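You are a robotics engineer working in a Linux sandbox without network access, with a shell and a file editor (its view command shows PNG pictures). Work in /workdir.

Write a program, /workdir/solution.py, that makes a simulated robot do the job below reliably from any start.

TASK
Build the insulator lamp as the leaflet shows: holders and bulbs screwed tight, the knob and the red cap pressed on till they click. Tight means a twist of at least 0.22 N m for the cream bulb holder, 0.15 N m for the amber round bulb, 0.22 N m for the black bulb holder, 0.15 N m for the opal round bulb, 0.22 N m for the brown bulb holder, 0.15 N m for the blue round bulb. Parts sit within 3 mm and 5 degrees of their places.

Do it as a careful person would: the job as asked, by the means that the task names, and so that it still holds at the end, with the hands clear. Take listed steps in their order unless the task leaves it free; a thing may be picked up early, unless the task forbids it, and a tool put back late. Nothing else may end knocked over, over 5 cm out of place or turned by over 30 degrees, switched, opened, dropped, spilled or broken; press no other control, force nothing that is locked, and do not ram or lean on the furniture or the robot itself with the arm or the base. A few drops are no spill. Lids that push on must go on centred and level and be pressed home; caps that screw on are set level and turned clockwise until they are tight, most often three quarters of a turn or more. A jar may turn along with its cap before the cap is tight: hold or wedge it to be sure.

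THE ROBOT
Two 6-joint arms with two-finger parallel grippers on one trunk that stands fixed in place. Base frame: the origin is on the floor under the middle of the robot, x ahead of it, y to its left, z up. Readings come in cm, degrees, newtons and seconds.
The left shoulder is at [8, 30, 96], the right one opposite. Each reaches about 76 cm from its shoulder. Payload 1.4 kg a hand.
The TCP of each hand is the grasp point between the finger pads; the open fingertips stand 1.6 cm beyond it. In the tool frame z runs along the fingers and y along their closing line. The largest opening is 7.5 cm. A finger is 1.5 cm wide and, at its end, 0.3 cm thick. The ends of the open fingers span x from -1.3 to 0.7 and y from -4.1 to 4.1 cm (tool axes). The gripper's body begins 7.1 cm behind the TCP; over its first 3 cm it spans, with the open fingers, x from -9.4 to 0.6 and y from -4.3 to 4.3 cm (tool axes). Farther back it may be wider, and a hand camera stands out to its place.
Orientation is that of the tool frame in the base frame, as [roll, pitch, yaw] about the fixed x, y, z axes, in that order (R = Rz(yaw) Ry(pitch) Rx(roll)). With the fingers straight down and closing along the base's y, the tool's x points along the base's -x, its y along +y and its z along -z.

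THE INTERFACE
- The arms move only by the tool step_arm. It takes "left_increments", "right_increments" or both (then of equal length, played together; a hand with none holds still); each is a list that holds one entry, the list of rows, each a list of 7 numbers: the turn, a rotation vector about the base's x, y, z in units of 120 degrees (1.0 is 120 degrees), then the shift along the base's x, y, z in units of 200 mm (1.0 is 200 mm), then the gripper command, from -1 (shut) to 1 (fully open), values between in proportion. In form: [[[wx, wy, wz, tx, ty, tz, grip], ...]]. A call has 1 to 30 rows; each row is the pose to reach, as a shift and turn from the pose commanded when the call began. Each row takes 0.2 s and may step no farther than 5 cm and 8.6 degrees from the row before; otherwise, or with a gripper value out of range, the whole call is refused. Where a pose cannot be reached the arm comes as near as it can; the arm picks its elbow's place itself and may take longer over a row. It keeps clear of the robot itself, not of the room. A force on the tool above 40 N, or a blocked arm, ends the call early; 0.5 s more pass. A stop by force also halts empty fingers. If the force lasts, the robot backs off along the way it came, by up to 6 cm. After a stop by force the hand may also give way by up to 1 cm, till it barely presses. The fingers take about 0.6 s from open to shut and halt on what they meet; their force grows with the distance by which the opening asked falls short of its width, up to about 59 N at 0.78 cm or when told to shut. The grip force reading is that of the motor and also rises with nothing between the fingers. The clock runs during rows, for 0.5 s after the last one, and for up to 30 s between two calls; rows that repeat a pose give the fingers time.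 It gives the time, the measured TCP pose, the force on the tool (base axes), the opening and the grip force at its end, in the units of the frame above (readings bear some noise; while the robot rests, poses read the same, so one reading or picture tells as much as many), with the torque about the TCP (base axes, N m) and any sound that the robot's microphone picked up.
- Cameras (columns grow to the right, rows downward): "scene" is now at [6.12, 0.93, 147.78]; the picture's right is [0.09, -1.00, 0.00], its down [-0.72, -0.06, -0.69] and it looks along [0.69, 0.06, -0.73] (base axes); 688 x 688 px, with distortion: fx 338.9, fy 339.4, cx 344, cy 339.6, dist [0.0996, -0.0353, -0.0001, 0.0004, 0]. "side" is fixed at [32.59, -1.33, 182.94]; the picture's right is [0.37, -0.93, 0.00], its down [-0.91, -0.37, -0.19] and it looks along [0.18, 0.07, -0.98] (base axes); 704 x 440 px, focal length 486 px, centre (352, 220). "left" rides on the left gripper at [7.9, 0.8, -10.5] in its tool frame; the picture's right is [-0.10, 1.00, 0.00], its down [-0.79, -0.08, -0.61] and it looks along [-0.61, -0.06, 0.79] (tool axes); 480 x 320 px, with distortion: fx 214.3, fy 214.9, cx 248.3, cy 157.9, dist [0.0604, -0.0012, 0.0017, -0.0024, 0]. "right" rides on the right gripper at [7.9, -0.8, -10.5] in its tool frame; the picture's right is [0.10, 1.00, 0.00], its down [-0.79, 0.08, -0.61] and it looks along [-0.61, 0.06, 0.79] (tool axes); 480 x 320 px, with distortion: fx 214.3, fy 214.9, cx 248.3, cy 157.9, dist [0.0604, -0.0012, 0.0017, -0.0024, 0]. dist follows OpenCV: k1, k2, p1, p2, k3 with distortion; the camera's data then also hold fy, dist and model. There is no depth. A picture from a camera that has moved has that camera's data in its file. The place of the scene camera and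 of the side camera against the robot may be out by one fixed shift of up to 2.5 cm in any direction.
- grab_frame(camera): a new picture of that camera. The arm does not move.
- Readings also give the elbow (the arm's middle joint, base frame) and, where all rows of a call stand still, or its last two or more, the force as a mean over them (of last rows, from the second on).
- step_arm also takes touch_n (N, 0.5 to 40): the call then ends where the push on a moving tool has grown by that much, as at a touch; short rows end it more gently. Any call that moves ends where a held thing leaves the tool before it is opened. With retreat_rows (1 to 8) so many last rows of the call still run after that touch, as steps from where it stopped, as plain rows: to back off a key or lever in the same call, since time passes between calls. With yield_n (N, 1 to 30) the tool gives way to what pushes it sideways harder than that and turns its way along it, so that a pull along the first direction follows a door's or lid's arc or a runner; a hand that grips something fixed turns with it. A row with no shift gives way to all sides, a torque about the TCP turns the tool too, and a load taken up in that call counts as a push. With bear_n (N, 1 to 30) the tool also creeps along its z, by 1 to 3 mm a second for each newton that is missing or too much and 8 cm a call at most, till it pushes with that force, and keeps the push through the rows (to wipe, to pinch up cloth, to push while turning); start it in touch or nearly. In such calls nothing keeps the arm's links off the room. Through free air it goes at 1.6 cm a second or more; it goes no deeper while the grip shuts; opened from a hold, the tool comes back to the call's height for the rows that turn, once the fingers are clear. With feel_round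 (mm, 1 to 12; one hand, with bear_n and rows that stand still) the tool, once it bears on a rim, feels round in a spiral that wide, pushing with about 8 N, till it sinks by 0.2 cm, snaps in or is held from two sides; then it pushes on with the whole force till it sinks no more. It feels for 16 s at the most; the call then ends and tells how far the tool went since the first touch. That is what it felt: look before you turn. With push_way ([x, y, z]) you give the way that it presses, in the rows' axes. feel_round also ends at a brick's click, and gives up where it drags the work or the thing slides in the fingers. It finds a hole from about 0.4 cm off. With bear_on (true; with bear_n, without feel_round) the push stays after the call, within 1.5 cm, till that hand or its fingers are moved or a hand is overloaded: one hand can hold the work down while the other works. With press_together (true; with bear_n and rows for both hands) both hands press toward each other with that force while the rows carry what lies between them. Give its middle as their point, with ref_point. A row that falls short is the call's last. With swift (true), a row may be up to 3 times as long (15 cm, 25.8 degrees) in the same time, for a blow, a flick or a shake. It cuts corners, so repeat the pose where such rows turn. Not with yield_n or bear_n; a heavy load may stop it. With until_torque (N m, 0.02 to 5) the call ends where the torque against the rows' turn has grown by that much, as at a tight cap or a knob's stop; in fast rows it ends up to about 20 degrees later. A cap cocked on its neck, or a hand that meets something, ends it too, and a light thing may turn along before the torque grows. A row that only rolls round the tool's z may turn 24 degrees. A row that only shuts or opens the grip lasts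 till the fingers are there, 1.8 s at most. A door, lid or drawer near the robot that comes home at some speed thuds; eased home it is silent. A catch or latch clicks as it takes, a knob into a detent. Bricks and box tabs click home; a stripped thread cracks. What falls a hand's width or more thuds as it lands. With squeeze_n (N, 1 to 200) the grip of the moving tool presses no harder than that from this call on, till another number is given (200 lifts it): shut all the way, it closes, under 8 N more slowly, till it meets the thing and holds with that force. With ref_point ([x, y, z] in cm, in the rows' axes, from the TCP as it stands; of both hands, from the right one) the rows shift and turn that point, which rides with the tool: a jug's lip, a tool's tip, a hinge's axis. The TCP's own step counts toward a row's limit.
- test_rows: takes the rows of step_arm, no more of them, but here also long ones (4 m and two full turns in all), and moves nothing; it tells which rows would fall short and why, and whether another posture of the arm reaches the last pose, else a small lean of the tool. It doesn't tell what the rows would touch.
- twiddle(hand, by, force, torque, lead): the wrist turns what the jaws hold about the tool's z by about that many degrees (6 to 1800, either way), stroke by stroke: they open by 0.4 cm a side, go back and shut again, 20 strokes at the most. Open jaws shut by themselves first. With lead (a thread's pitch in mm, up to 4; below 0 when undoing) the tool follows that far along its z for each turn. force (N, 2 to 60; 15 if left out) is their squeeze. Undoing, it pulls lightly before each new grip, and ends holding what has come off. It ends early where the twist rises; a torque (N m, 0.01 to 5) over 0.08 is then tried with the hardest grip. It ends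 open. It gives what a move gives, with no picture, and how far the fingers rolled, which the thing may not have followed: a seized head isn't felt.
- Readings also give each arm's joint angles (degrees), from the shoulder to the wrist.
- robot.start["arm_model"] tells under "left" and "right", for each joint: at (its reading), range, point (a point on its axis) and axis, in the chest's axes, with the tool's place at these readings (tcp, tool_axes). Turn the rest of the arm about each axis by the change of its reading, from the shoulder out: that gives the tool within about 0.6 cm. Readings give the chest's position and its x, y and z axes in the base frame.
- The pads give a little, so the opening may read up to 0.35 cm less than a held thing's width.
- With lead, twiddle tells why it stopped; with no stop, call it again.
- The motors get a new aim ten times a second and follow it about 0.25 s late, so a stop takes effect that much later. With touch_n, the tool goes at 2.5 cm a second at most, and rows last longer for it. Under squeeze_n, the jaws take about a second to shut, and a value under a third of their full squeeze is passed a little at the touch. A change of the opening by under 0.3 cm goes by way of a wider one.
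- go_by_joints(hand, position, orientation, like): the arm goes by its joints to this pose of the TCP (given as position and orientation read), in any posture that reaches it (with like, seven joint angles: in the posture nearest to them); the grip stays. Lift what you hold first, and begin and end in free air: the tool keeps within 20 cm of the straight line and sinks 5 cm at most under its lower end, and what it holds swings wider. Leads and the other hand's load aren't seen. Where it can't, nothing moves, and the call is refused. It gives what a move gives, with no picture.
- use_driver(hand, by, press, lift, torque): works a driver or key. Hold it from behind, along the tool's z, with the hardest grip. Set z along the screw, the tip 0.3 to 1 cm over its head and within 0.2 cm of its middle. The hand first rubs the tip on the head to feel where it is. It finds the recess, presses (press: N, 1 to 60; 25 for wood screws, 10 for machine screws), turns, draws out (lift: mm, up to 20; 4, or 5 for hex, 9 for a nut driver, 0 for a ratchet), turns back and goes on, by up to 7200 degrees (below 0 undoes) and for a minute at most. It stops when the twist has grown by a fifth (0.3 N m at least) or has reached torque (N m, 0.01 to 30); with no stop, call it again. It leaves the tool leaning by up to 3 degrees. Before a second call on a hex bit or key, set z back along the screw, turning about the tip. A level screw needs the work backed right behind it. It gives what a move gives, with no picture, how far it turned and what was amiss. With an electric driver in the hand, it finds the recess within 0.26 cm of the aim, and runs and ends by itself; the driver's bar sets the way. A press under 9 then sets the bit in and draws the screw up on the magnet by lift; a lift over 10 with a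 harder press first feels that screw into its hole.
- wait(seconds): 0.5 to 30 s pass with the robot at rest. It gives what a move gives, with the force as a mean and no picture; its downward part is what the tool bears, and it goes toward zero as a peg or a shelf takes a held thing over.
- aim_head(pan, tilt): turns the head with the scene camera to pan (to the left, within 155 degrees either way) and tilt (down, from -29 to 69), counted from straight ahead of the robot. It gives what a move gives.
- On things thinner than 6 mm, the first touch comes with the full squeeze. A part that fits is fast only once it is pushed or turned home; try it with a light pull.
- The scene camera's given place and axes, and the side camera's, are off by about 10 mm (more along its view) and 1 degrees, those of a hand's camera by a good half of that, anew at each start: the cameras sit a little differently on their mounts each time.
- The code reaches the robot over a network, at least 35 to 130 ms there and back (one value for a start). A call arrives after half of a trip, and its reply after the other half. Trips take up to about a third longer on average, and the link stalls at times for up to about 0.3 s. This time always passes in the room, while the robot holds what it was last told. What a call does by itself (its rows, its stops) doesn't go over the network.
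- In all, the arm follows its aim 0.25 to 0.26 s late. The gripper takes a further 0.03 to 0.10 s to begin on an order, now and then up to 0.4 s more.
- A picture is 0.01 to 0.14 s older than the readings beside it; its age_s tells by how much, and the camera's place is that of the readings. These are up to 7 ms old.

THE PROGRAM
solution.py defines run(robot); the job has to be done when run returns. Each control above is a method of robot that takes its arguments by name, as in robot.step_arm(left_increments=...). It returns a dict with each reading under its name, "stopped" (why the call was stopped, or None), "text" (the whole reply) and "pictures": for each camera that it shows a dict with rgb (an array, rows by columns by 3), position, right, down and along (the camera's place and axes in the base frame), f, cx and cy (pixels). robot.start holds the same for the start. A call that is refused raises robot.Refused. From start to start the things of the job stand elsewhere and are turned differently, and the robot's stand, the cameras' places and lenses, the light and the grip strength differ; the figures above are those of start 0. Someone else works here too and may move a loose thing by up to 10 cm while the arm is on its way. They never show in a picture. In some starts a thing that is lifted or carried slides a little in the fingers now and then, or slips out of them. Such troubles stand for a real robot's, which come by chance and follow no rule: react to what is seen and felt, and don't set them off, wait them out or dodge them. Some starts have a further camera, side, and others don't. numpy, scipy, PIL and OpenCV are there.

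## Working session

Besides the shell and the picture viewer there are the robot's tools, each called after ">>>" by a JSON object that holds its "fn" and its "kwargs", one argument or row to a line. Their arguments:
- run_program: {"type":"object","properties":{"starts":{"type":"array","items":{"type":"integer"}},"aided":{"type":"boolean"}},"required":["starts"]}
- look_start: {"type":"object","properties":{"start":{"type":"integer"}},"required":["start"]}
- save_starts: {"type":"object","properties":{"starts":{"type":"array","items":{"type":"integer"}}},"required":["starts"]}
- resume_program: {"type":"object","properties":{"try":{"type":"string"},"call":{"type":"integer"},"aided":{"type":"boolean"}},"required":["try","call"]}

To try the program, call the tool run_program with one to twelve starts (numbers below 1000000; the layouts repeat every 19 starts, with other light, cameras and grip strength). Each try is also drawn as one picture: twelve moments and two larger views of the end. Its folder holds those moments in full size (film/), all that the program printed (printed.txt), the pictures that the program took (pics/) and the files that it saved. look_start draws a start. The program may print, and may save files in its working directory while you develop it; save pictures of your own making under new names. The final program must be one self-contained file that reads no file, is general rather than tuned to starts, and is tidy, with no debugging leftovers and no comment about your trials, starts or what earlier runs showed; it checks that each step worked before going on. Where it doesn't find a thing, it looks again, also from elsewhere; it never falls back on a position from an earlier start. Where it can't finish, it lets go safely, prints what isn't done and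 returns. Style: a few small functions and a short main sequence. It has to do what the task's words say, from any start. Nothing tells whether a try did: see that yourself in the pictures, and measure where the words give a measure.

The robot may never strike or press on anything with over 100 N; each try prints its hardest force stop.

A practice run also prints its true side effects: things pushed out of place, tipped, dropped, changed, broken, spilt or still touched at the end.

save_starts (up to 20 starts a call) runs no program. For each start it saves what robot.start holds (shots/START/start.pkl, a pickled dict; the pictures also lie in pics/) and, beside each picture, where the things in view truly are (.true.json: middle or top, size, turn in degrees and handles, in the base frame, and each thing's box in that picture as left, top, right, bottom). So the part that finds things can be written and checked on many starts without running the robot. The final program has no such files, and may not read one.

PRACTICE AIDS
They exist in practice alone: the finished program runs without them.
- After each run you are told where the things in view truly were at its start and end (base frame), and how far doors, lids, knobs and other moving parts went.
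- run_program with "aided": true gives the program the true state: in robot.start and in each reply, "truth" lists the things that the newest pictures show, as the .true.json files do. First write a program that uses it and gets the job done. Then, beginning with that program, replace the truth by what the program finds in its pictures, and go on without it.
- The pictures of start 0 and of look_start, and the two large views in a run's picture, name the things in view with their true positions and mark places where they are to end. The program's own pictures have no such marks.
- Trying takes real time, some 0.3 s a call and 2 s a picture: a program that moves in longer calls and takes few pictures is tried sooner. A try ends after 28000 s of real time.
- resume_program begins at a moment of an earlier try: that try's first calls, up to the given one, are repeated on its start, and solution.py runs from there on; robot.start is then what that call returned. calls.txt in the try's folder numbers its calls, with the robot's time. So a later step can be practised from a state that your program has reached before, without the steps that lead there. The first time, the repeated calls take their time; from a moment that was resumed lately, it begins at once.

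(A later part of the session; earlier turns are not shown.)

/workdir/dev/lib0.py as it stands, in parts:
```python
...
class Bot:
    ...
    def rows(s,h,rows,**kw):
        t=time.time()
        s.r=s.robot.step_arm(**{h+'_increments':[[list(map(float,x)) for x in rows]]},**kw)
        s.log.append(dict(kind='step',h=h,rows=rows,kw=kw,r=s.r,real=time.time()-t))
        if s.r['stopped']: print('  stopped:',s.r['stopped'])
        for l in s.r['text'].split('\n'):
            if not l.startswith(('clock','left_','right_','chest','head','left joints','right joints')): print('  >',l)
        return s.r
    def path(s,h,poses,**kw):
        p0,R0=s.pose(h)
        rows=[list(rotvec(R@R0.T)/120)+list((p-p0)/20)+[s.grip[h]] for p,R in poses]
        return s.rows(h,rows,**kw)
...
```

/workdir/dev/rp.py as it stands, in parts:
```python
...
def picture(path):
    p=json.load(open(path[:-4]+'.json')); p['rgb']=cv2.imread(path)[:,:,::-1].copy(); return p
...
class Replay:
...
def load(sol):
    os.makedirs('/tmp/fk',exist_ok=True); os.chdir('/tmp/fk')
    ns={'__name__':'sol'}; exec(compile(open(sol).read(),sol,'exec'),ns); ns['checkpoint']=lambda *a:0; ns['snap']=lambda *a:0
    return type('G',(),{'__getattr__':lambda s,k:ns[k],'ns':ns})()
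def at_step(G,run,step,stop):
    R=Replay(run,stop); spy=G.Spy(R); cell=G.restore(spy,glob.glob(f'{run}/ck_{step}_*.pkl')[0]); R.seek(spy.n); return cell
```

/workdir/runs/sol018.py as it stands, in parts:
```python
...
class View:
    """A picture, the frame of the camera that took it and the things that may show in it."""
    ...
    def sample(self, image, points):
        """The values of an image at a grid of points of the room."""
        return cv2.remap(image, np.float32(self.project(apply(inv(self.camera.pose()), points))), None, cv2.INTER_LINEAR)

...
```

```bash
cd /workdir && grep -B3 -A3 "pull 0.4" runs/018_start*/dbg.txt | cut -c1-200; cat src/e_plan.py
```

```text
runs/018_start145/dbg.txt-    sink [0.32 0.24 0.98] out 0.15 r 0.0 [-1.3 -0.8 -1.5] [-0.18 -0.19]
runs/018_start145/dbg.txt-  held #1075 q 0.61/0.64 moved [-0.02 -0.   -0.01] [-0.03 -0.1 ] axis [-0.33 -0.19] err[0.21 0.44 0.01] tilt 4 z 88.8 base err[0.05 0.33] gi65 bh63 wi64 wi69 bc71 bk95 ch53 b
runs/018_start145/dbg.txt-  started [0.43 0.09 0.92] #1077 t1780 F[-2.8 -2.3  0. ] T[-0.02 -0.07  0.04] w4.38 g46.8
runs/018_start145/dbg.txt:  pull 0.4195861816023978 #1079 t1782 F[-0.8  0.4  0.2] T[ 0.   -0.04  0.01] w4.38 g47.1
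runs/018_start145/dbg.txt-  look #1083 q 0.82 m 0.91 s 0.72 [  1.47 -10.22  14.95] err[0.07 0.32 0.05] tilt 0 z 88.9 base err[0.06 0.31] bb82 ob57 bh63 bh77 gi55 ab71 ch53 bi60 bc57 n9
runs/018_start145/dbg.txt-TIGHTEN blue bulb right cost 2.88 130 tilt 60 yaw 95
runs/018_start145/dbg.txt-  look #1085 q 0.75 m 0.62 s 0.54 [  1.46 -10.23  14.96] err[0.1  0.42 0.05] tilt 0 z 88.9 base err[0.05 0.42] ob78 bb75 bh66 ab90 ch74 n5


# ---------------------------------------------------------------- room for the hands

def cloud(corners, spacing):
    """Points on all lines between the corners of a solid."""
    corners = np.array(corners, float)
    points = np.vstack([np.linspace(a, b, int(norm(a - b) / spacing) + 2) for a in corners for b in corners])
    return points[np.unique(np.rint(points / spacing), axis=0, return_index=True)[1]]


def balls(points, radius):
    return np.c_[points, np.full(len(points), radius)]


FINGER = balls(np.vstack([FINGER_CORNERS, cloud(FINGER_CORNERS, 1.0)]), 0)
PALM = np.vstack([
    balls(cloud([(x, y, z) for x in (-8.6, -0.2) for y in (-3.7, 3.7) for z in (-7.9, -9.5)], 1.7), 1.0),
    balls([(-4.4, 0, -12), (-4.4, 0, -16)], 4.2),
    balls([(2.5, 0, -11), (5.5, 0, -11.5), (8.4, -0.8, -11.2), (8.4, 0.8, -11.2)], 1.7)])
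OWN_BODY = [0, 0, 1, 0, 16.5, 41, 2, 88.5]
SIGHT = np.linspace((7.9, 0, -10.5), (1.8, 0, -1.8), 6)
BERTH = {"bulb": 0.7, "holder": 0.3}


def hand_balls(opening):
    one = FINGER + [0, opening / 2, 0, 0]
    return np.vstack([one, one * [1, -1, 1, 1], PALM])


def footprint(T, solid, berth=0.0):
    """An upright rounded box round a solid at T: x, y, its heading's cosine and sine, half sizes, rounding and top."""
    centre, axis = apply(T, solid.centre), T[:3, 2]
    if isinstance(solid, Block):
        return [*centre[:2], *T[:2, 0], *solid.half[:2], 0, centre[2] + solid.half[2]]
    lean = norm(axis[:2])
    return [*centre[:2], *unit(axis[:2] + 1e-6), lean * solid.height / 2, 0, solid.radius + berth,
            centre[2] + abs(axis[2]) * solid.height / 2 + lean * solid.radius + berth / 2]


class Room:
    """The things that an arm has to keep clear of, now or once some steps are built."""

    def __init__(self, cell, *leave_out, built=()):
        boxes = [OWN_BODY] + [footprint(seat_of(cell, step), SHAPES[kind_of(step.name)]) for step in built]
        for thing in [cell.base, cell.rack] + cell.parts:
            berth = BERTH.get(thing.kind, 0) if thing.stands() and not thing.parent else 0
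            boxes += [footprint(thing.pose(), solid, berth) for solid in thing.solids if thing not in leave_out]
        self.boxes, self.bench = np.array(boxes), cell.bench

    def gaps(self, spheres):
        """The least gap between these spheres and each thing, the table and what leans at its back."""
        x, y, z, radius = spheres.T
        boxes = self.boxes[self.boxes[:, 7] > (z - radius).min() - 3]
        cx, cy, c, s, a, b, rounding, top = boxes.T[..., None]
        along, across = abs((x - cx) * c + (y - cy) * s) - a, abs((y - cy) * c - (x - cx) * s) - b
        aside = np.hypot(np.maximum(along, 0), np.maximum(across, 0)) + np.minimum(np.maximum(along, across), 0) - rounding
        back = np.maximum(self.bench.at(self.bench.to_back, spheres[:, :3]) + 0.25 * np.maximum(z - TABLE - 8, 0), z - TABLE - 30)
        return np.r_[(np.maximum(aside, z - top) - radius).min(1), (z - radius).min() - TABLE, (back - radius).min()]

    def arm_gaps(self, arm, tool, joints, hand):
        """The gaps round an arm with the spheres hand on its tool."""
        heading, upper, elbow = joints[:3] * DEG
        lengths = np.linspace(0, FOREARM, 6)
        out, up = (UPPER_ARM * f(upper) + lengths * f(upper + elbow) for f in (np.sin, np.cos))
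        forearm = shoulder(arm.side) + np.c_[np.outer(out + 2, [np.cos(heading), np.sin(heading)]), up]
        return self.gaps(np.vstack([np.c_[apply(tool, hand[:, :3]), hand[:, 3]], balls(forearm, 4.2)]))

    def costs(self, arm, tools, opening, lift, only_least=False):
        """How awkward it is to come down to each of these poses; infinite if it is out of reach or touches something."""
        joints = arm.wrist.joints_for(np.array([tools, raised(tools, lift)]))
        stretch = 2.5 * np.exp((LOWEST[2] - np.maximum(joints[..., 2].min(0), 0)) / 14)
        joints[1, :, 2] += 10
        spare, slant = np.minimum(joints - LOWEST, HIGHEST - joints).min(axis=(0, 2)), abs(tools[:, 2, 1])
        strain = 3 * np.exp(-np.maximum(spare, 0) / 6) + stretch + norm(joints[0, :, 4:], axis=1) / 200 + 2 * slant
        for T in arm.shunned:
            strain += 3 * np.exp(-np.square(norm((tools - T)[:, :3] @ [0, 0, -12, 1], axis=1) / 6))
        costs, hand = np.full(len(tools), np.inf), hand_balls(opening)
        for k in sorted(np.nonzero((spare > 1) & (slant < 0.5))[0], key=strain.__getitem__):
            if only_least and strain[k] > costs.min() - 0.05:
                break
            gaps = self.arm_gaps(arm, raised(tools[k], 0.5), joints[0, k], hand)
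            if gaps.min() > 0.3:
                blind = self.gaps(balls(apply(raised(tools[k], lift - 4), SIGHT), 0.4)).min() < 0
                costs[k] = strain[k] + 4 * np.exp(-np.square(gaps / 0.9)).sum() + 2 * blind
        return costs


def travel(arm, target):
    """Takes the arm to a pose, over all that is in the way; the other arm makes room first."""
    if arm.cell.busy not in (None, arm):
        park(arm.cell.busy)
    arm.cell.busy = arm
    room, hand = Room(arm.cell, arm.held), hand_balls(max(arm.opening, arm.reading("width")))
    if arm.held:
        rim = Round.SPOKES[::6] * arm.held.shape.radius
        hand = np.vstack([hand, balls(apply(arm.held.origin, np.vstack([rim, rim + Z * arm.held.shape.height, [0, 0, 0]])), 0)])

    def gap(path):
        return min(room.arm_gaps(arm, arm.wrist.frames_for(joints)[-1], joints, hand).min()
                   for a, b in zip(path, path[1:]) for joints in np.linspace(a, b, int(abs(b - a).max() / 2.5) + 2))

    def via(T, height, inward):
        way = (shoulder(arm.side) - T[:3, 3]) * [1, 1, 0]
        shift = unit(way) * np.clip(norm(way) - 32, 0, inward) + Z * max(height - T[2, 3], 0)
        return np.clip(eased(arm.wrist.joints_for(pose(shift) @ T)), LOWEST, HIGHEST)

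    start, end = arm.wrist.joints, arm.wrist.joints_for(target)
    wanted = min(2.5, 0.8 * gap([start, start]), 0.8 * gap([end, end]))
    best = -np.inf, None
    for height, inward in [(0, 0), (12, 0), (16, 0), (20, 0), (16, 8), (24, 0), (22, 8), (29, 0), (28, 8), (34, 5), (34, 15)]:
        path = [start, via(arm.pose(), TABLE + height, inward), via(target, TABLE + height, inward), end]
        best = max(best, (min(gap(path), gap(path[1:3]) - (height > 0)), path), key=lambda each: each[0])
        if best[0] >= wanted:
            break
    if best[0] < wanted: log('  tight travel %.1f of %.1f' % (best[0], wanted)) #D
    arm.run(best[1][1:], ease=4)


def home(side):
    return aim([15, 52 * SIDE[side], 100], 68 * SIDE[side], 0)


def park(arm):
    travel(arm, home(arm.side))
    arm.cell.busy = None


# ---------------------------------------------------------------- choosing holds

# Heights above a part's foot at which the pads may take it, the better one first.
HOLDS = {"cup": [0.95], "insulator": [1.0, 2.8], "sleeve": [1.5, 2.4], "collar": [0.95], "holder": [2.6, 4.3],
         "bulb": [4.7, 5.6], "knob": [1.1], "cap": [1.0], "rod": [3.5, 6.5, 8.5]}
SCREWED = {"holder": 1620, "bulb": 860}
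PRESSED = ("cap", "knob")
PAD = np.array([0.2, 0, 1.0])
HOVER = 6
SPINS = np.array([pose(turn=-Z * angle) for angle in range(0, 360, 5)])
Hold = namedtuple("Hold", "cost arm grip")


def grips(kind, tilts=range(-130, 230, 5)):
    """Poses of the tool against a part, each with what it costs to depart from the usual one."""
    return [(aim(Z * height, 0, tilt) @ pose(-PAD), abs(tilt - 30) / 60 + np.clip(tilt - 40, 0, 40) / 20 / height + 0.4 * k)
            for k, height in enumerate(HOLDS[kind]) for tilt in tilts]


def opening_for(part, play=0.6):
    return 2 * (part.shape.radius + play)


def best_hold(room, arm, opening, at, grip, lift=HOVER, sweep=0):
    """The best way round for a grip on something that is at a pose and is to be turned clockwise by sweep."""
    tools = at @ SPINS @ grip
    if tools[:, 2, 2].min() > -0.1 or (tools[:, 2, :3] @ PALM[:, :3].T + tools[:, 2, 3:] - PALM[:, 3]).min(1).max() < TABLE - 0.2:
        return Hold(np.inf, arm, grip)
    costs = room.costs(arm, tools, opening, lift, only_least=not sweep)
    costs = np.mean([np.roll(costs, -k) for k in range(sweep // 5 + 1)], axis=0)
    return Hold(costs.min(), arm, SPINS[costs.argmin()] @ grip)


def seat_of(cell, step):
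    return cell.base.pose() @ pose(PEGS[step.peg].at + Z * step.seat)


def entry_of(step):
    """How far above its seat a part meets its peg."""
    return 2.8 if kind_of(step.name) == "bulb" else PEGS[step.peg].height - step.seat


def seat_hold(room, arm, part, step, grip):
    return best_hold(room, arm, opening_for(part), seat_of(arm.cell, step), grip, entry_of(step) + 3, 40 * (part.kind in SCREWED))


def free_spots(cell, origin, margin, most):
    """Poses on the bare table with room all round, the nearest to origin first."""
    bench = cell.bench
    spots = CELLS[::2, ::2][bench.distance_to(~bench.bare)[::2, ::2] > margin]
    chosen = []
    for spot in spots[np.argsort(norm(spots - origin, axis=1))]:
        if len(chosen) < most and spot[0] > 26 and all(norm(spot - other) > 5 for other in chosen):
            if cell.free(spot, margin) and SLAB.distance(apply(inv(cell.site), spot + 2 * Z)) > margin:
                chosen.append(spot)
    return [pose(spot) for spot in chosen]


def sockets(cell):
    """The poses of bulbs that stand in the rack."""
    return [cell.rack.pose() @ pose(hole.at + 0.5 * Z) for hole in HOLES if cell.rack.seen]


def upright_rests(cell, part):
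    """Where a part can be stood for a while: a bulb in the rack, all others on the table within reach of both hands."""
    if part.kind == "bulb":
        return sockets(cell)
    return free_spots(cell, [32, 0, TABLE], 4, 8) + [spot for side in SIDE for spot in free_spots(cell, shoulder(side) + 28 * X, 4, 2)]


def lying_rests(cell, part):
    return [spot @ stance for side in SIDE for spot in free_spots(cell, shoulder(side) + 32 * X, 6, 2) for stance in lying(part.kind, 45)]


class Ways:
    """All ways of holding a part, with either arm, and what each of them costs at a place."""

    def __init__(self, cell, part, room):
        self.cell, self.part, self.room = cell, part, room
        self.ways = [(arm, grip) for arm in cell.arms for grip, _ in grips(part.kind)]
        self.extra = np.array([extra for _ in cell.arms for _, extra in grips(part.kind)])

    def hold(self, k, at):
        arm, grip = self.ways[k]
        return best_hold(self.room, arm, opening_for(self.part), at, grip)

    def costs_at(self, at):
        return np.array([self.hold(k, at).cost for k in range(len(self.ways))])

    def costs_on(self, step):
        return np.array([seat_hold(self.room, arm, self.part, step, grip).cost for arm, grip in self.ways]) + self.extra


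def plan_fetch(cell, step, part, by_way_of_table=False):
    """The cost and the hold for picking a part up, and where it must be put down to change hands or grips, if at all."""
    ways = Ways(cell, part, Room(cell, part))
    fetch, place = ways.costs_at(part.pose()) + ways.extra / 3, ways.costs_on(step)
    onward, rests = place + 1000 * by_way_of_table, [None] * len(place)
    for rest in upright_rests(cell, part) + ([] if part.stands() else lying_rests(cell, part)):
        if (fetch + onward).min() > fetch.min() + place.min() + (3.5 if rest[2, 2] > 0.9 else 12):
            there = ways.costs_at(rest)
            leaning = np.minimum(np.roll(there, 3), np.roll(there, -3)) + (3 if rest[2, 2] > 0.9 and part.kind != "bulb" else np.inf)
            via = np.minimum(there, leaning) + 2 + (there + np.minimum(onward, place)).min()
            rests = [rest if new < old else kept for new, old, kept in zip(via, onward, rests)]
            onward = np.minimum(onward, via)
    k = (fetch + onward).argmin()
    return (fetch + onward)[k], ways.hold(k, part.pose()), rests[k]


def cost_later(cell, part, *leave_out):
    """What it will cost to pick a part up when its turn has come and the steps before are built."""
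    turn = STEPS.index(LAST_STEP[part.name])
    gone = [other for other in cell.parts if STEPS.index(LAST_STEP[other.name]) < turn or other.parent]
    return Ways(cell, part, Room(cell, part, *gone, *leave_out, built=STEPS[:turn])).costs_at(part.pose()).min()


def plan_shift(cell, part):
    """The shift of the base over bare table that best makes room for a part, and what fetching that part then costs."""
    origin, best = cell.base.origin, (None, np.inf)
    loose = Room(cell, cell.base, *[each for each in cell.parts if each.parent])
    rim = balls(apply(origin, SLAB.pieces[0] * [1, 1, 0]), 0)
    wanted = np.minimum(loose.gaps(rim) - 0.2, 1.5)
    for shift in np.vstack([length * Round.SPOKES[10:39:2] for length in (4, 7)]):
        if all((loose.gaps(rim + [*shift * share, 0]) > wanted).all() for share in (0.3, 0.6, 1)):
            cell.base.origin = pose(shift) @ origin
            cost = Ways(cell, part, Room(cell, part)).costs_at(part.pose()).min() + norm(shift) / 5 - shift[0] / 10
            best = min(best, (shift, cost), key=lambda each: each[1])
    cell.base.origin = origin
    return best


def plan_stroke(cell, part):
    """The hold from which a part on its peg can be turned far and safely, and that angle."""
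    room, best = Room(cell, part), (np.inf, None, 0)
    for arm in cell.arms:
        for grip, extra in grips(part.kind, range(10, 81, 10)):
            costs = room.costs(arm, part.pose() @ SPINS @ grip, opening_for(part), HOVER)
            for sweep in range(30, 151, 10):
                window = np.array([np.roll(costs, -k) for k in range(sweep // 5 + 1)])
                totals = window.mean(0) + 0.3 * window.max(0) + 250 / sweep + extra / 2 + 0.2 * (arm is not cell.busy)
                if totals.min() < best[0]:
                    best = totals.min(), Hold(totals.min(), arm, SPINS[totals.argmin()] @ grip), sweep
    return best[1:]
```

```bash
cd /workdir && grep -v "^  held\|sink\|probe\|stroke\|^  at\|drag\|lined\|press\|CHECK\|^lookout" runs/018_start145/dbg.txt | awk '/====== 6/,/====== 10/' | cut -c1-150 | head -70; cat > /tmp/a.py <<'E'
import sys,time; sys.path.insert(0,'/workdir/dev')
from rp import *
G=load('/workdir/runs/sol018.py'); rows=[]
for st,k in ((145,0),(145,9),(146,0),(141,0)):
    run='/workdir/runs/018_start%d'%st; cell=at_step(G,run,k,10**9); R=Replay(run); p=picture(R.files[4])
    view=G.View(p,cell.head,[]); grid=cv2.resize(G.CELLS,None,fx=5,fy=5); b=view.sample(view.rgb,grid)[:,:,::-1].copy()
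    m=cv2.resize(np.uint8(cell.bench.to_back<0),None,fx=5,fy=5,interpolation=0); b[(m>0)&(cv2.erode(m,np.ones((3,3)))==0)]=(0,0,255)
    rows.append(b[::-1,::-1][:360])
cv2.imwrite('/tmp/s.png',np.vstack([np.hstack(rows[:2]),np.hstack(rows[2:])]).clip(0,255).astype(np.uint8))
E
python /tmp/a.py
```

```text
====== 6 Step(name='white insulator', peg='long rod', seat=1.2) real 638
  endangered white insulator [62.54 43.05 74.  ] inf
  aside? white insulator inf 10
  shift? None inf
  endangered steel collar [63.79  2.6  74.  ] inf
  aside? steel collar inf 10
  shift? None inf
  endangered white insulator [60.66 34.15 74.  ] inf
  aside? white insulator inf 10
  shift? None inf
  drop white insulator [62.54 43.05 74.  ]
TROUBLE no hand can fetch the white insulator 
  found white insulator [61.23 42.24 74.  ] [ 0. -0.  1.] err[-0.97 -0.16 -0.  ] tilt 0 z 74.0 base err[0.2  0.48]
  endangered steel collar [63.79  2.6  74.  ] inf
  aside? steel collar inf 10
  shift? [-1.81  6.76  0.  ] 5.6463958178487355
SHIFT [-1.81  6.76  0.  ] left cost 0.32 tilt 35 yaw -26 4.433867331559201 [53.6   5.28 74.  ]
   base now [51.52 11.74 74.  ] [-0.   -0.   -4.98] err[ 0.22  0.44 -4.96] tilt 0 z 74.0 base err[0.22 0.44]
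  aside? steel collar 2.6893759847595833 12
PICK steel collar right [63.78  2.58 74.  ] cost 2.69 tilt 50 yaw 55
  look #218 q 0.87 m 0.43 s 1.00 [63.77  2.64 74.  ] err[ 0.27  0.54 -0.02] tilt 0 z 74.0 base err[0.13 0.49] bc57 bb67 bi53 bc61 n7
  moving [-0.02  0.15 -0.02]
  look #224 q 0.55 m 0.21 s 1.00 [63.82  2.61 74.  ] err[ 0.32  0.51 -0.02] tilt 0 z 74.0 base err[0.12 0.48] bi71 bb69 n4
TROUBLE the steel collar is not between the fingers 
  aside? steel collar 5.536882226088138 12
PICK steel collar right [63.82  2.6  74.  ] cost 5.54 tilt 50 yaw 50
  look #233 q 0.81 m 0.44 s 1.00 [63.72  2.41 74.  ] err[ 0.22  0.31 -0.02] tilt 0 z 74.0 base err[0.12 0.46] bc53 bb72 bi48 bc65 n7
  unclear 0.49 #241 6
  unclear 0.50 #243 6
SET DOWN steel collar [36. 12. 74.] [0. 0. 1.] cost 1.40 0 True tilt 48 yaw 50
  SLID
  down [36.09 12.21 74.08] [-0.01 -0.02  1.  ] [-0.35  0.22 -0.   -0.05 -0.09 -0.19] #253 t466 F[-0.6 -1.5  1.5] T[ 0.01 -0.01 -0.01] w2.49 g47.5
  look #257 q 0.79 m 0.28 s 1.00 [36.25 12.25 74.  ] err[ 0.25  0.45 -0.02] tilt 0 z 74.0 base err[0.2  0.37] rc82 bk68 bb70 bc82 bi45 bc71 n9
SHIFT [ 2.1  -6.39  0.  ] left cost 0.16 tilt 35 yaw -20 4.433867331559201 [51.5  11.67 74.  ]
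  find base 0.35 0.79 [53.7  5.8] [53.74  5.09 74.  ]
   base now [53.69  5.79 74.  ] [  0.    -0.   -24.83] err[ 0.29  0.39 -4.96] tilt 0 z 74.0 base err[0.29 0.39]
PICK white insulator left [60.69 34.1  74.  ] cost 0.07 tilt 40 yaw 3
  look #290 q 0.61 m 0.83 s 0.83 [60.23 33.88 74.  ] err[-0.17  0.28 -0.  ] tilt 0 z 74.0 base err[0.06 0.28] bb63 n3
FIT Step(name='white insulator', peg='long rod', seat=1.2) cost 0.26 tilt 40 yaw -29
  look #316 q 0.76 m 1.01 s 0.53 [1.46 0.01 5.46] err[0.1  0.51 0.06] tilt 0 z 79.4 base err[0.16 0.41] wi76 bi76 bb79 bc68 n6
====== 7 Step(name='copper sleeve', peg='third rod', seat=1.2) real 1007
PICK copper sleeve right [34.48  2.25 74.  ] cost 0.25 tilt 30 yaw 47
  refit 0.00 0.17 [ 2.9   2.04 -0.  ]
  look #319 q 0.17 m 0.10 s 1.00 [37.54  4.54 74.  ] err[-3.66 -3.06 -0.02] tilt 0 z 74.0 base err[0.18 0.43] bk84 bb58 bc63 wi79 bc60 bc67 bi64 n12
  drop copper sleeve [37.54  4.54 74.  ]
  unsure copper sleeve [40.44  7.34 74.  ] [-0.  0.  1.] err[-0.76 -0.26 -0.02] tilt 0 z 74.0 base err[0.18 0.43]
TROUBLE the copper sleeve is not where it was 
  doubt copper sleeve [40.44  7.34 74.  ] 0.33 0.28
  found copper sleeve [41.41  8.07 74.  ] [ 0. -0.  1.] err[ 0.21  0.47 -0.02] tilt 0 z 74.0 base err[0.18 0.43]
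PICK copper sleeve right [41.41  8.07 74.  ] cost 0.37 tilt 30 yaw 45
  look #327 q 0.87 m 1.00 s 1.00 [41.32  8.07 74.  ] err[ 0.12  0.47 -0.02] tilt 0 z 74.0 base err[0.21 0.45] rc93 bk83 bb64 wi80 bc51 bc58 bi39 bc54 
   #333 > stopped in row 5 (right hand): the held thing left the tool; the commanded pose is now the measured one
TROUBLE the copper sleeve slipped out of the fingers 
  found copper sleeve [39.92  7.79 74.  ] [-0.  0.  1.] err[ 0.22  0.49 -0.01] tilt 0 z 74.0 base err[0.22 0.45]
PICK copper sleeve left [39.92  7.79 74.  ] cost 0.03 tilt 40 yaw -35
  look #340 q 0.76 m 0.78 s 0.87 [39.81  7.77 74.  ] err[ 0.11  0.47 -0.01] tilt 0 z 74.0 base err[0.23 0.44] bk94 wi89 bc76 bc65 bb69 rc87 bi68 bc61 
FIT Step(name='copper sleeve', peg='third rod', seat=1.2) cost 0.97 tilt 40 yaw -40
  look #366 q 0.83 m 0.57 s 0.68 [  1.46 -10.22   5.39] err[ 0.21  0.34 -0.03] tilt 0 z 79.4 base err[0.25 0.44] cs83 wi79 bb86 n7
====== 8 Step(name='steel collar', peg='long rod', seat=4.8) real 1201
PICK steel collar left [36.18 12.21 74.  ] cost 1.42 tilt 40 yaw -30
  look #368 q 0.63 m 0.67 s 0.92 [36.17 12.23 74.  ] err[ 0.17  0.43 -0.02] tilt 0 z 74.0 base err[0.24 0.42] bk91 rc77 bb72 wi57 bc73 cs88 bc41 bi64 
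FIT Step(name='steel collar', peg='long rod', seat=4.8) cost 2.39 tilt 41 yaw -25
  look #393 q 0.78 m 0.94 s 0.79 [1.47 0.   9.04] err[0.12 0.47 0.02] tilt 0 z 83.0 base err[0.19 0.38] sc78 wi96 cs84 bi83 bb82 n7
====== 9 Step(name='white insulator', peg='third rod', seat=4.0) real 1258
PICK white insulator left [61.78 42.44 74.  ] cost 0.14 tilt 40 yaw 12
  look #395 q 0.63 m 0.83 s 0.71 [61.99 42.98 74.  ] err[-0.21  0.58 -0.  ] tilt 0 z 74.0 base err[0.2  0.38]  n1
FIT Step(name='white insulator', peg='third rod', seat=4.0) cost 0.29 tilt 40 yaw -40
  look #419 q 0.70 m 0.93 s 0.62 [  1.45 -10.25   8.26] err[0.28 0.48 0.06] tilt 0 z 82.2 base err[0.21 0.41] wi70 bb74 n5
====== 10 Step(name='green insulator', peg='long rod', seat=6.2) real 1327
```

View /tmp/s.png

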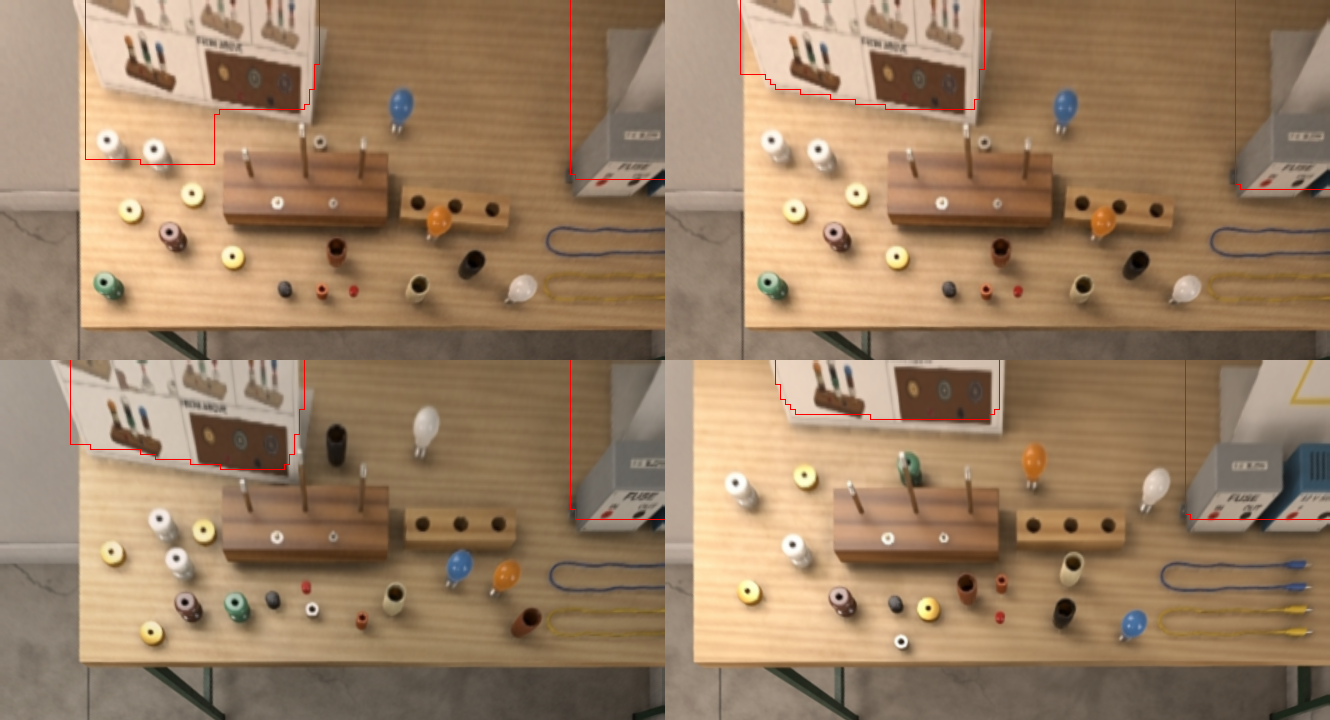

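```bash
cd /workdir && wc -l src/*.py
```

```text
  249 src/a_geom.py
  394 src/b_world.py
  209 src/c_find.py
  126 src/d_arm.py
  271 src/e_plan.py
  109 src/g_cell.py
  389 src/h_hand.py
  121 src/m_main.py
   73 src/z_dev.py
 1941 total
```

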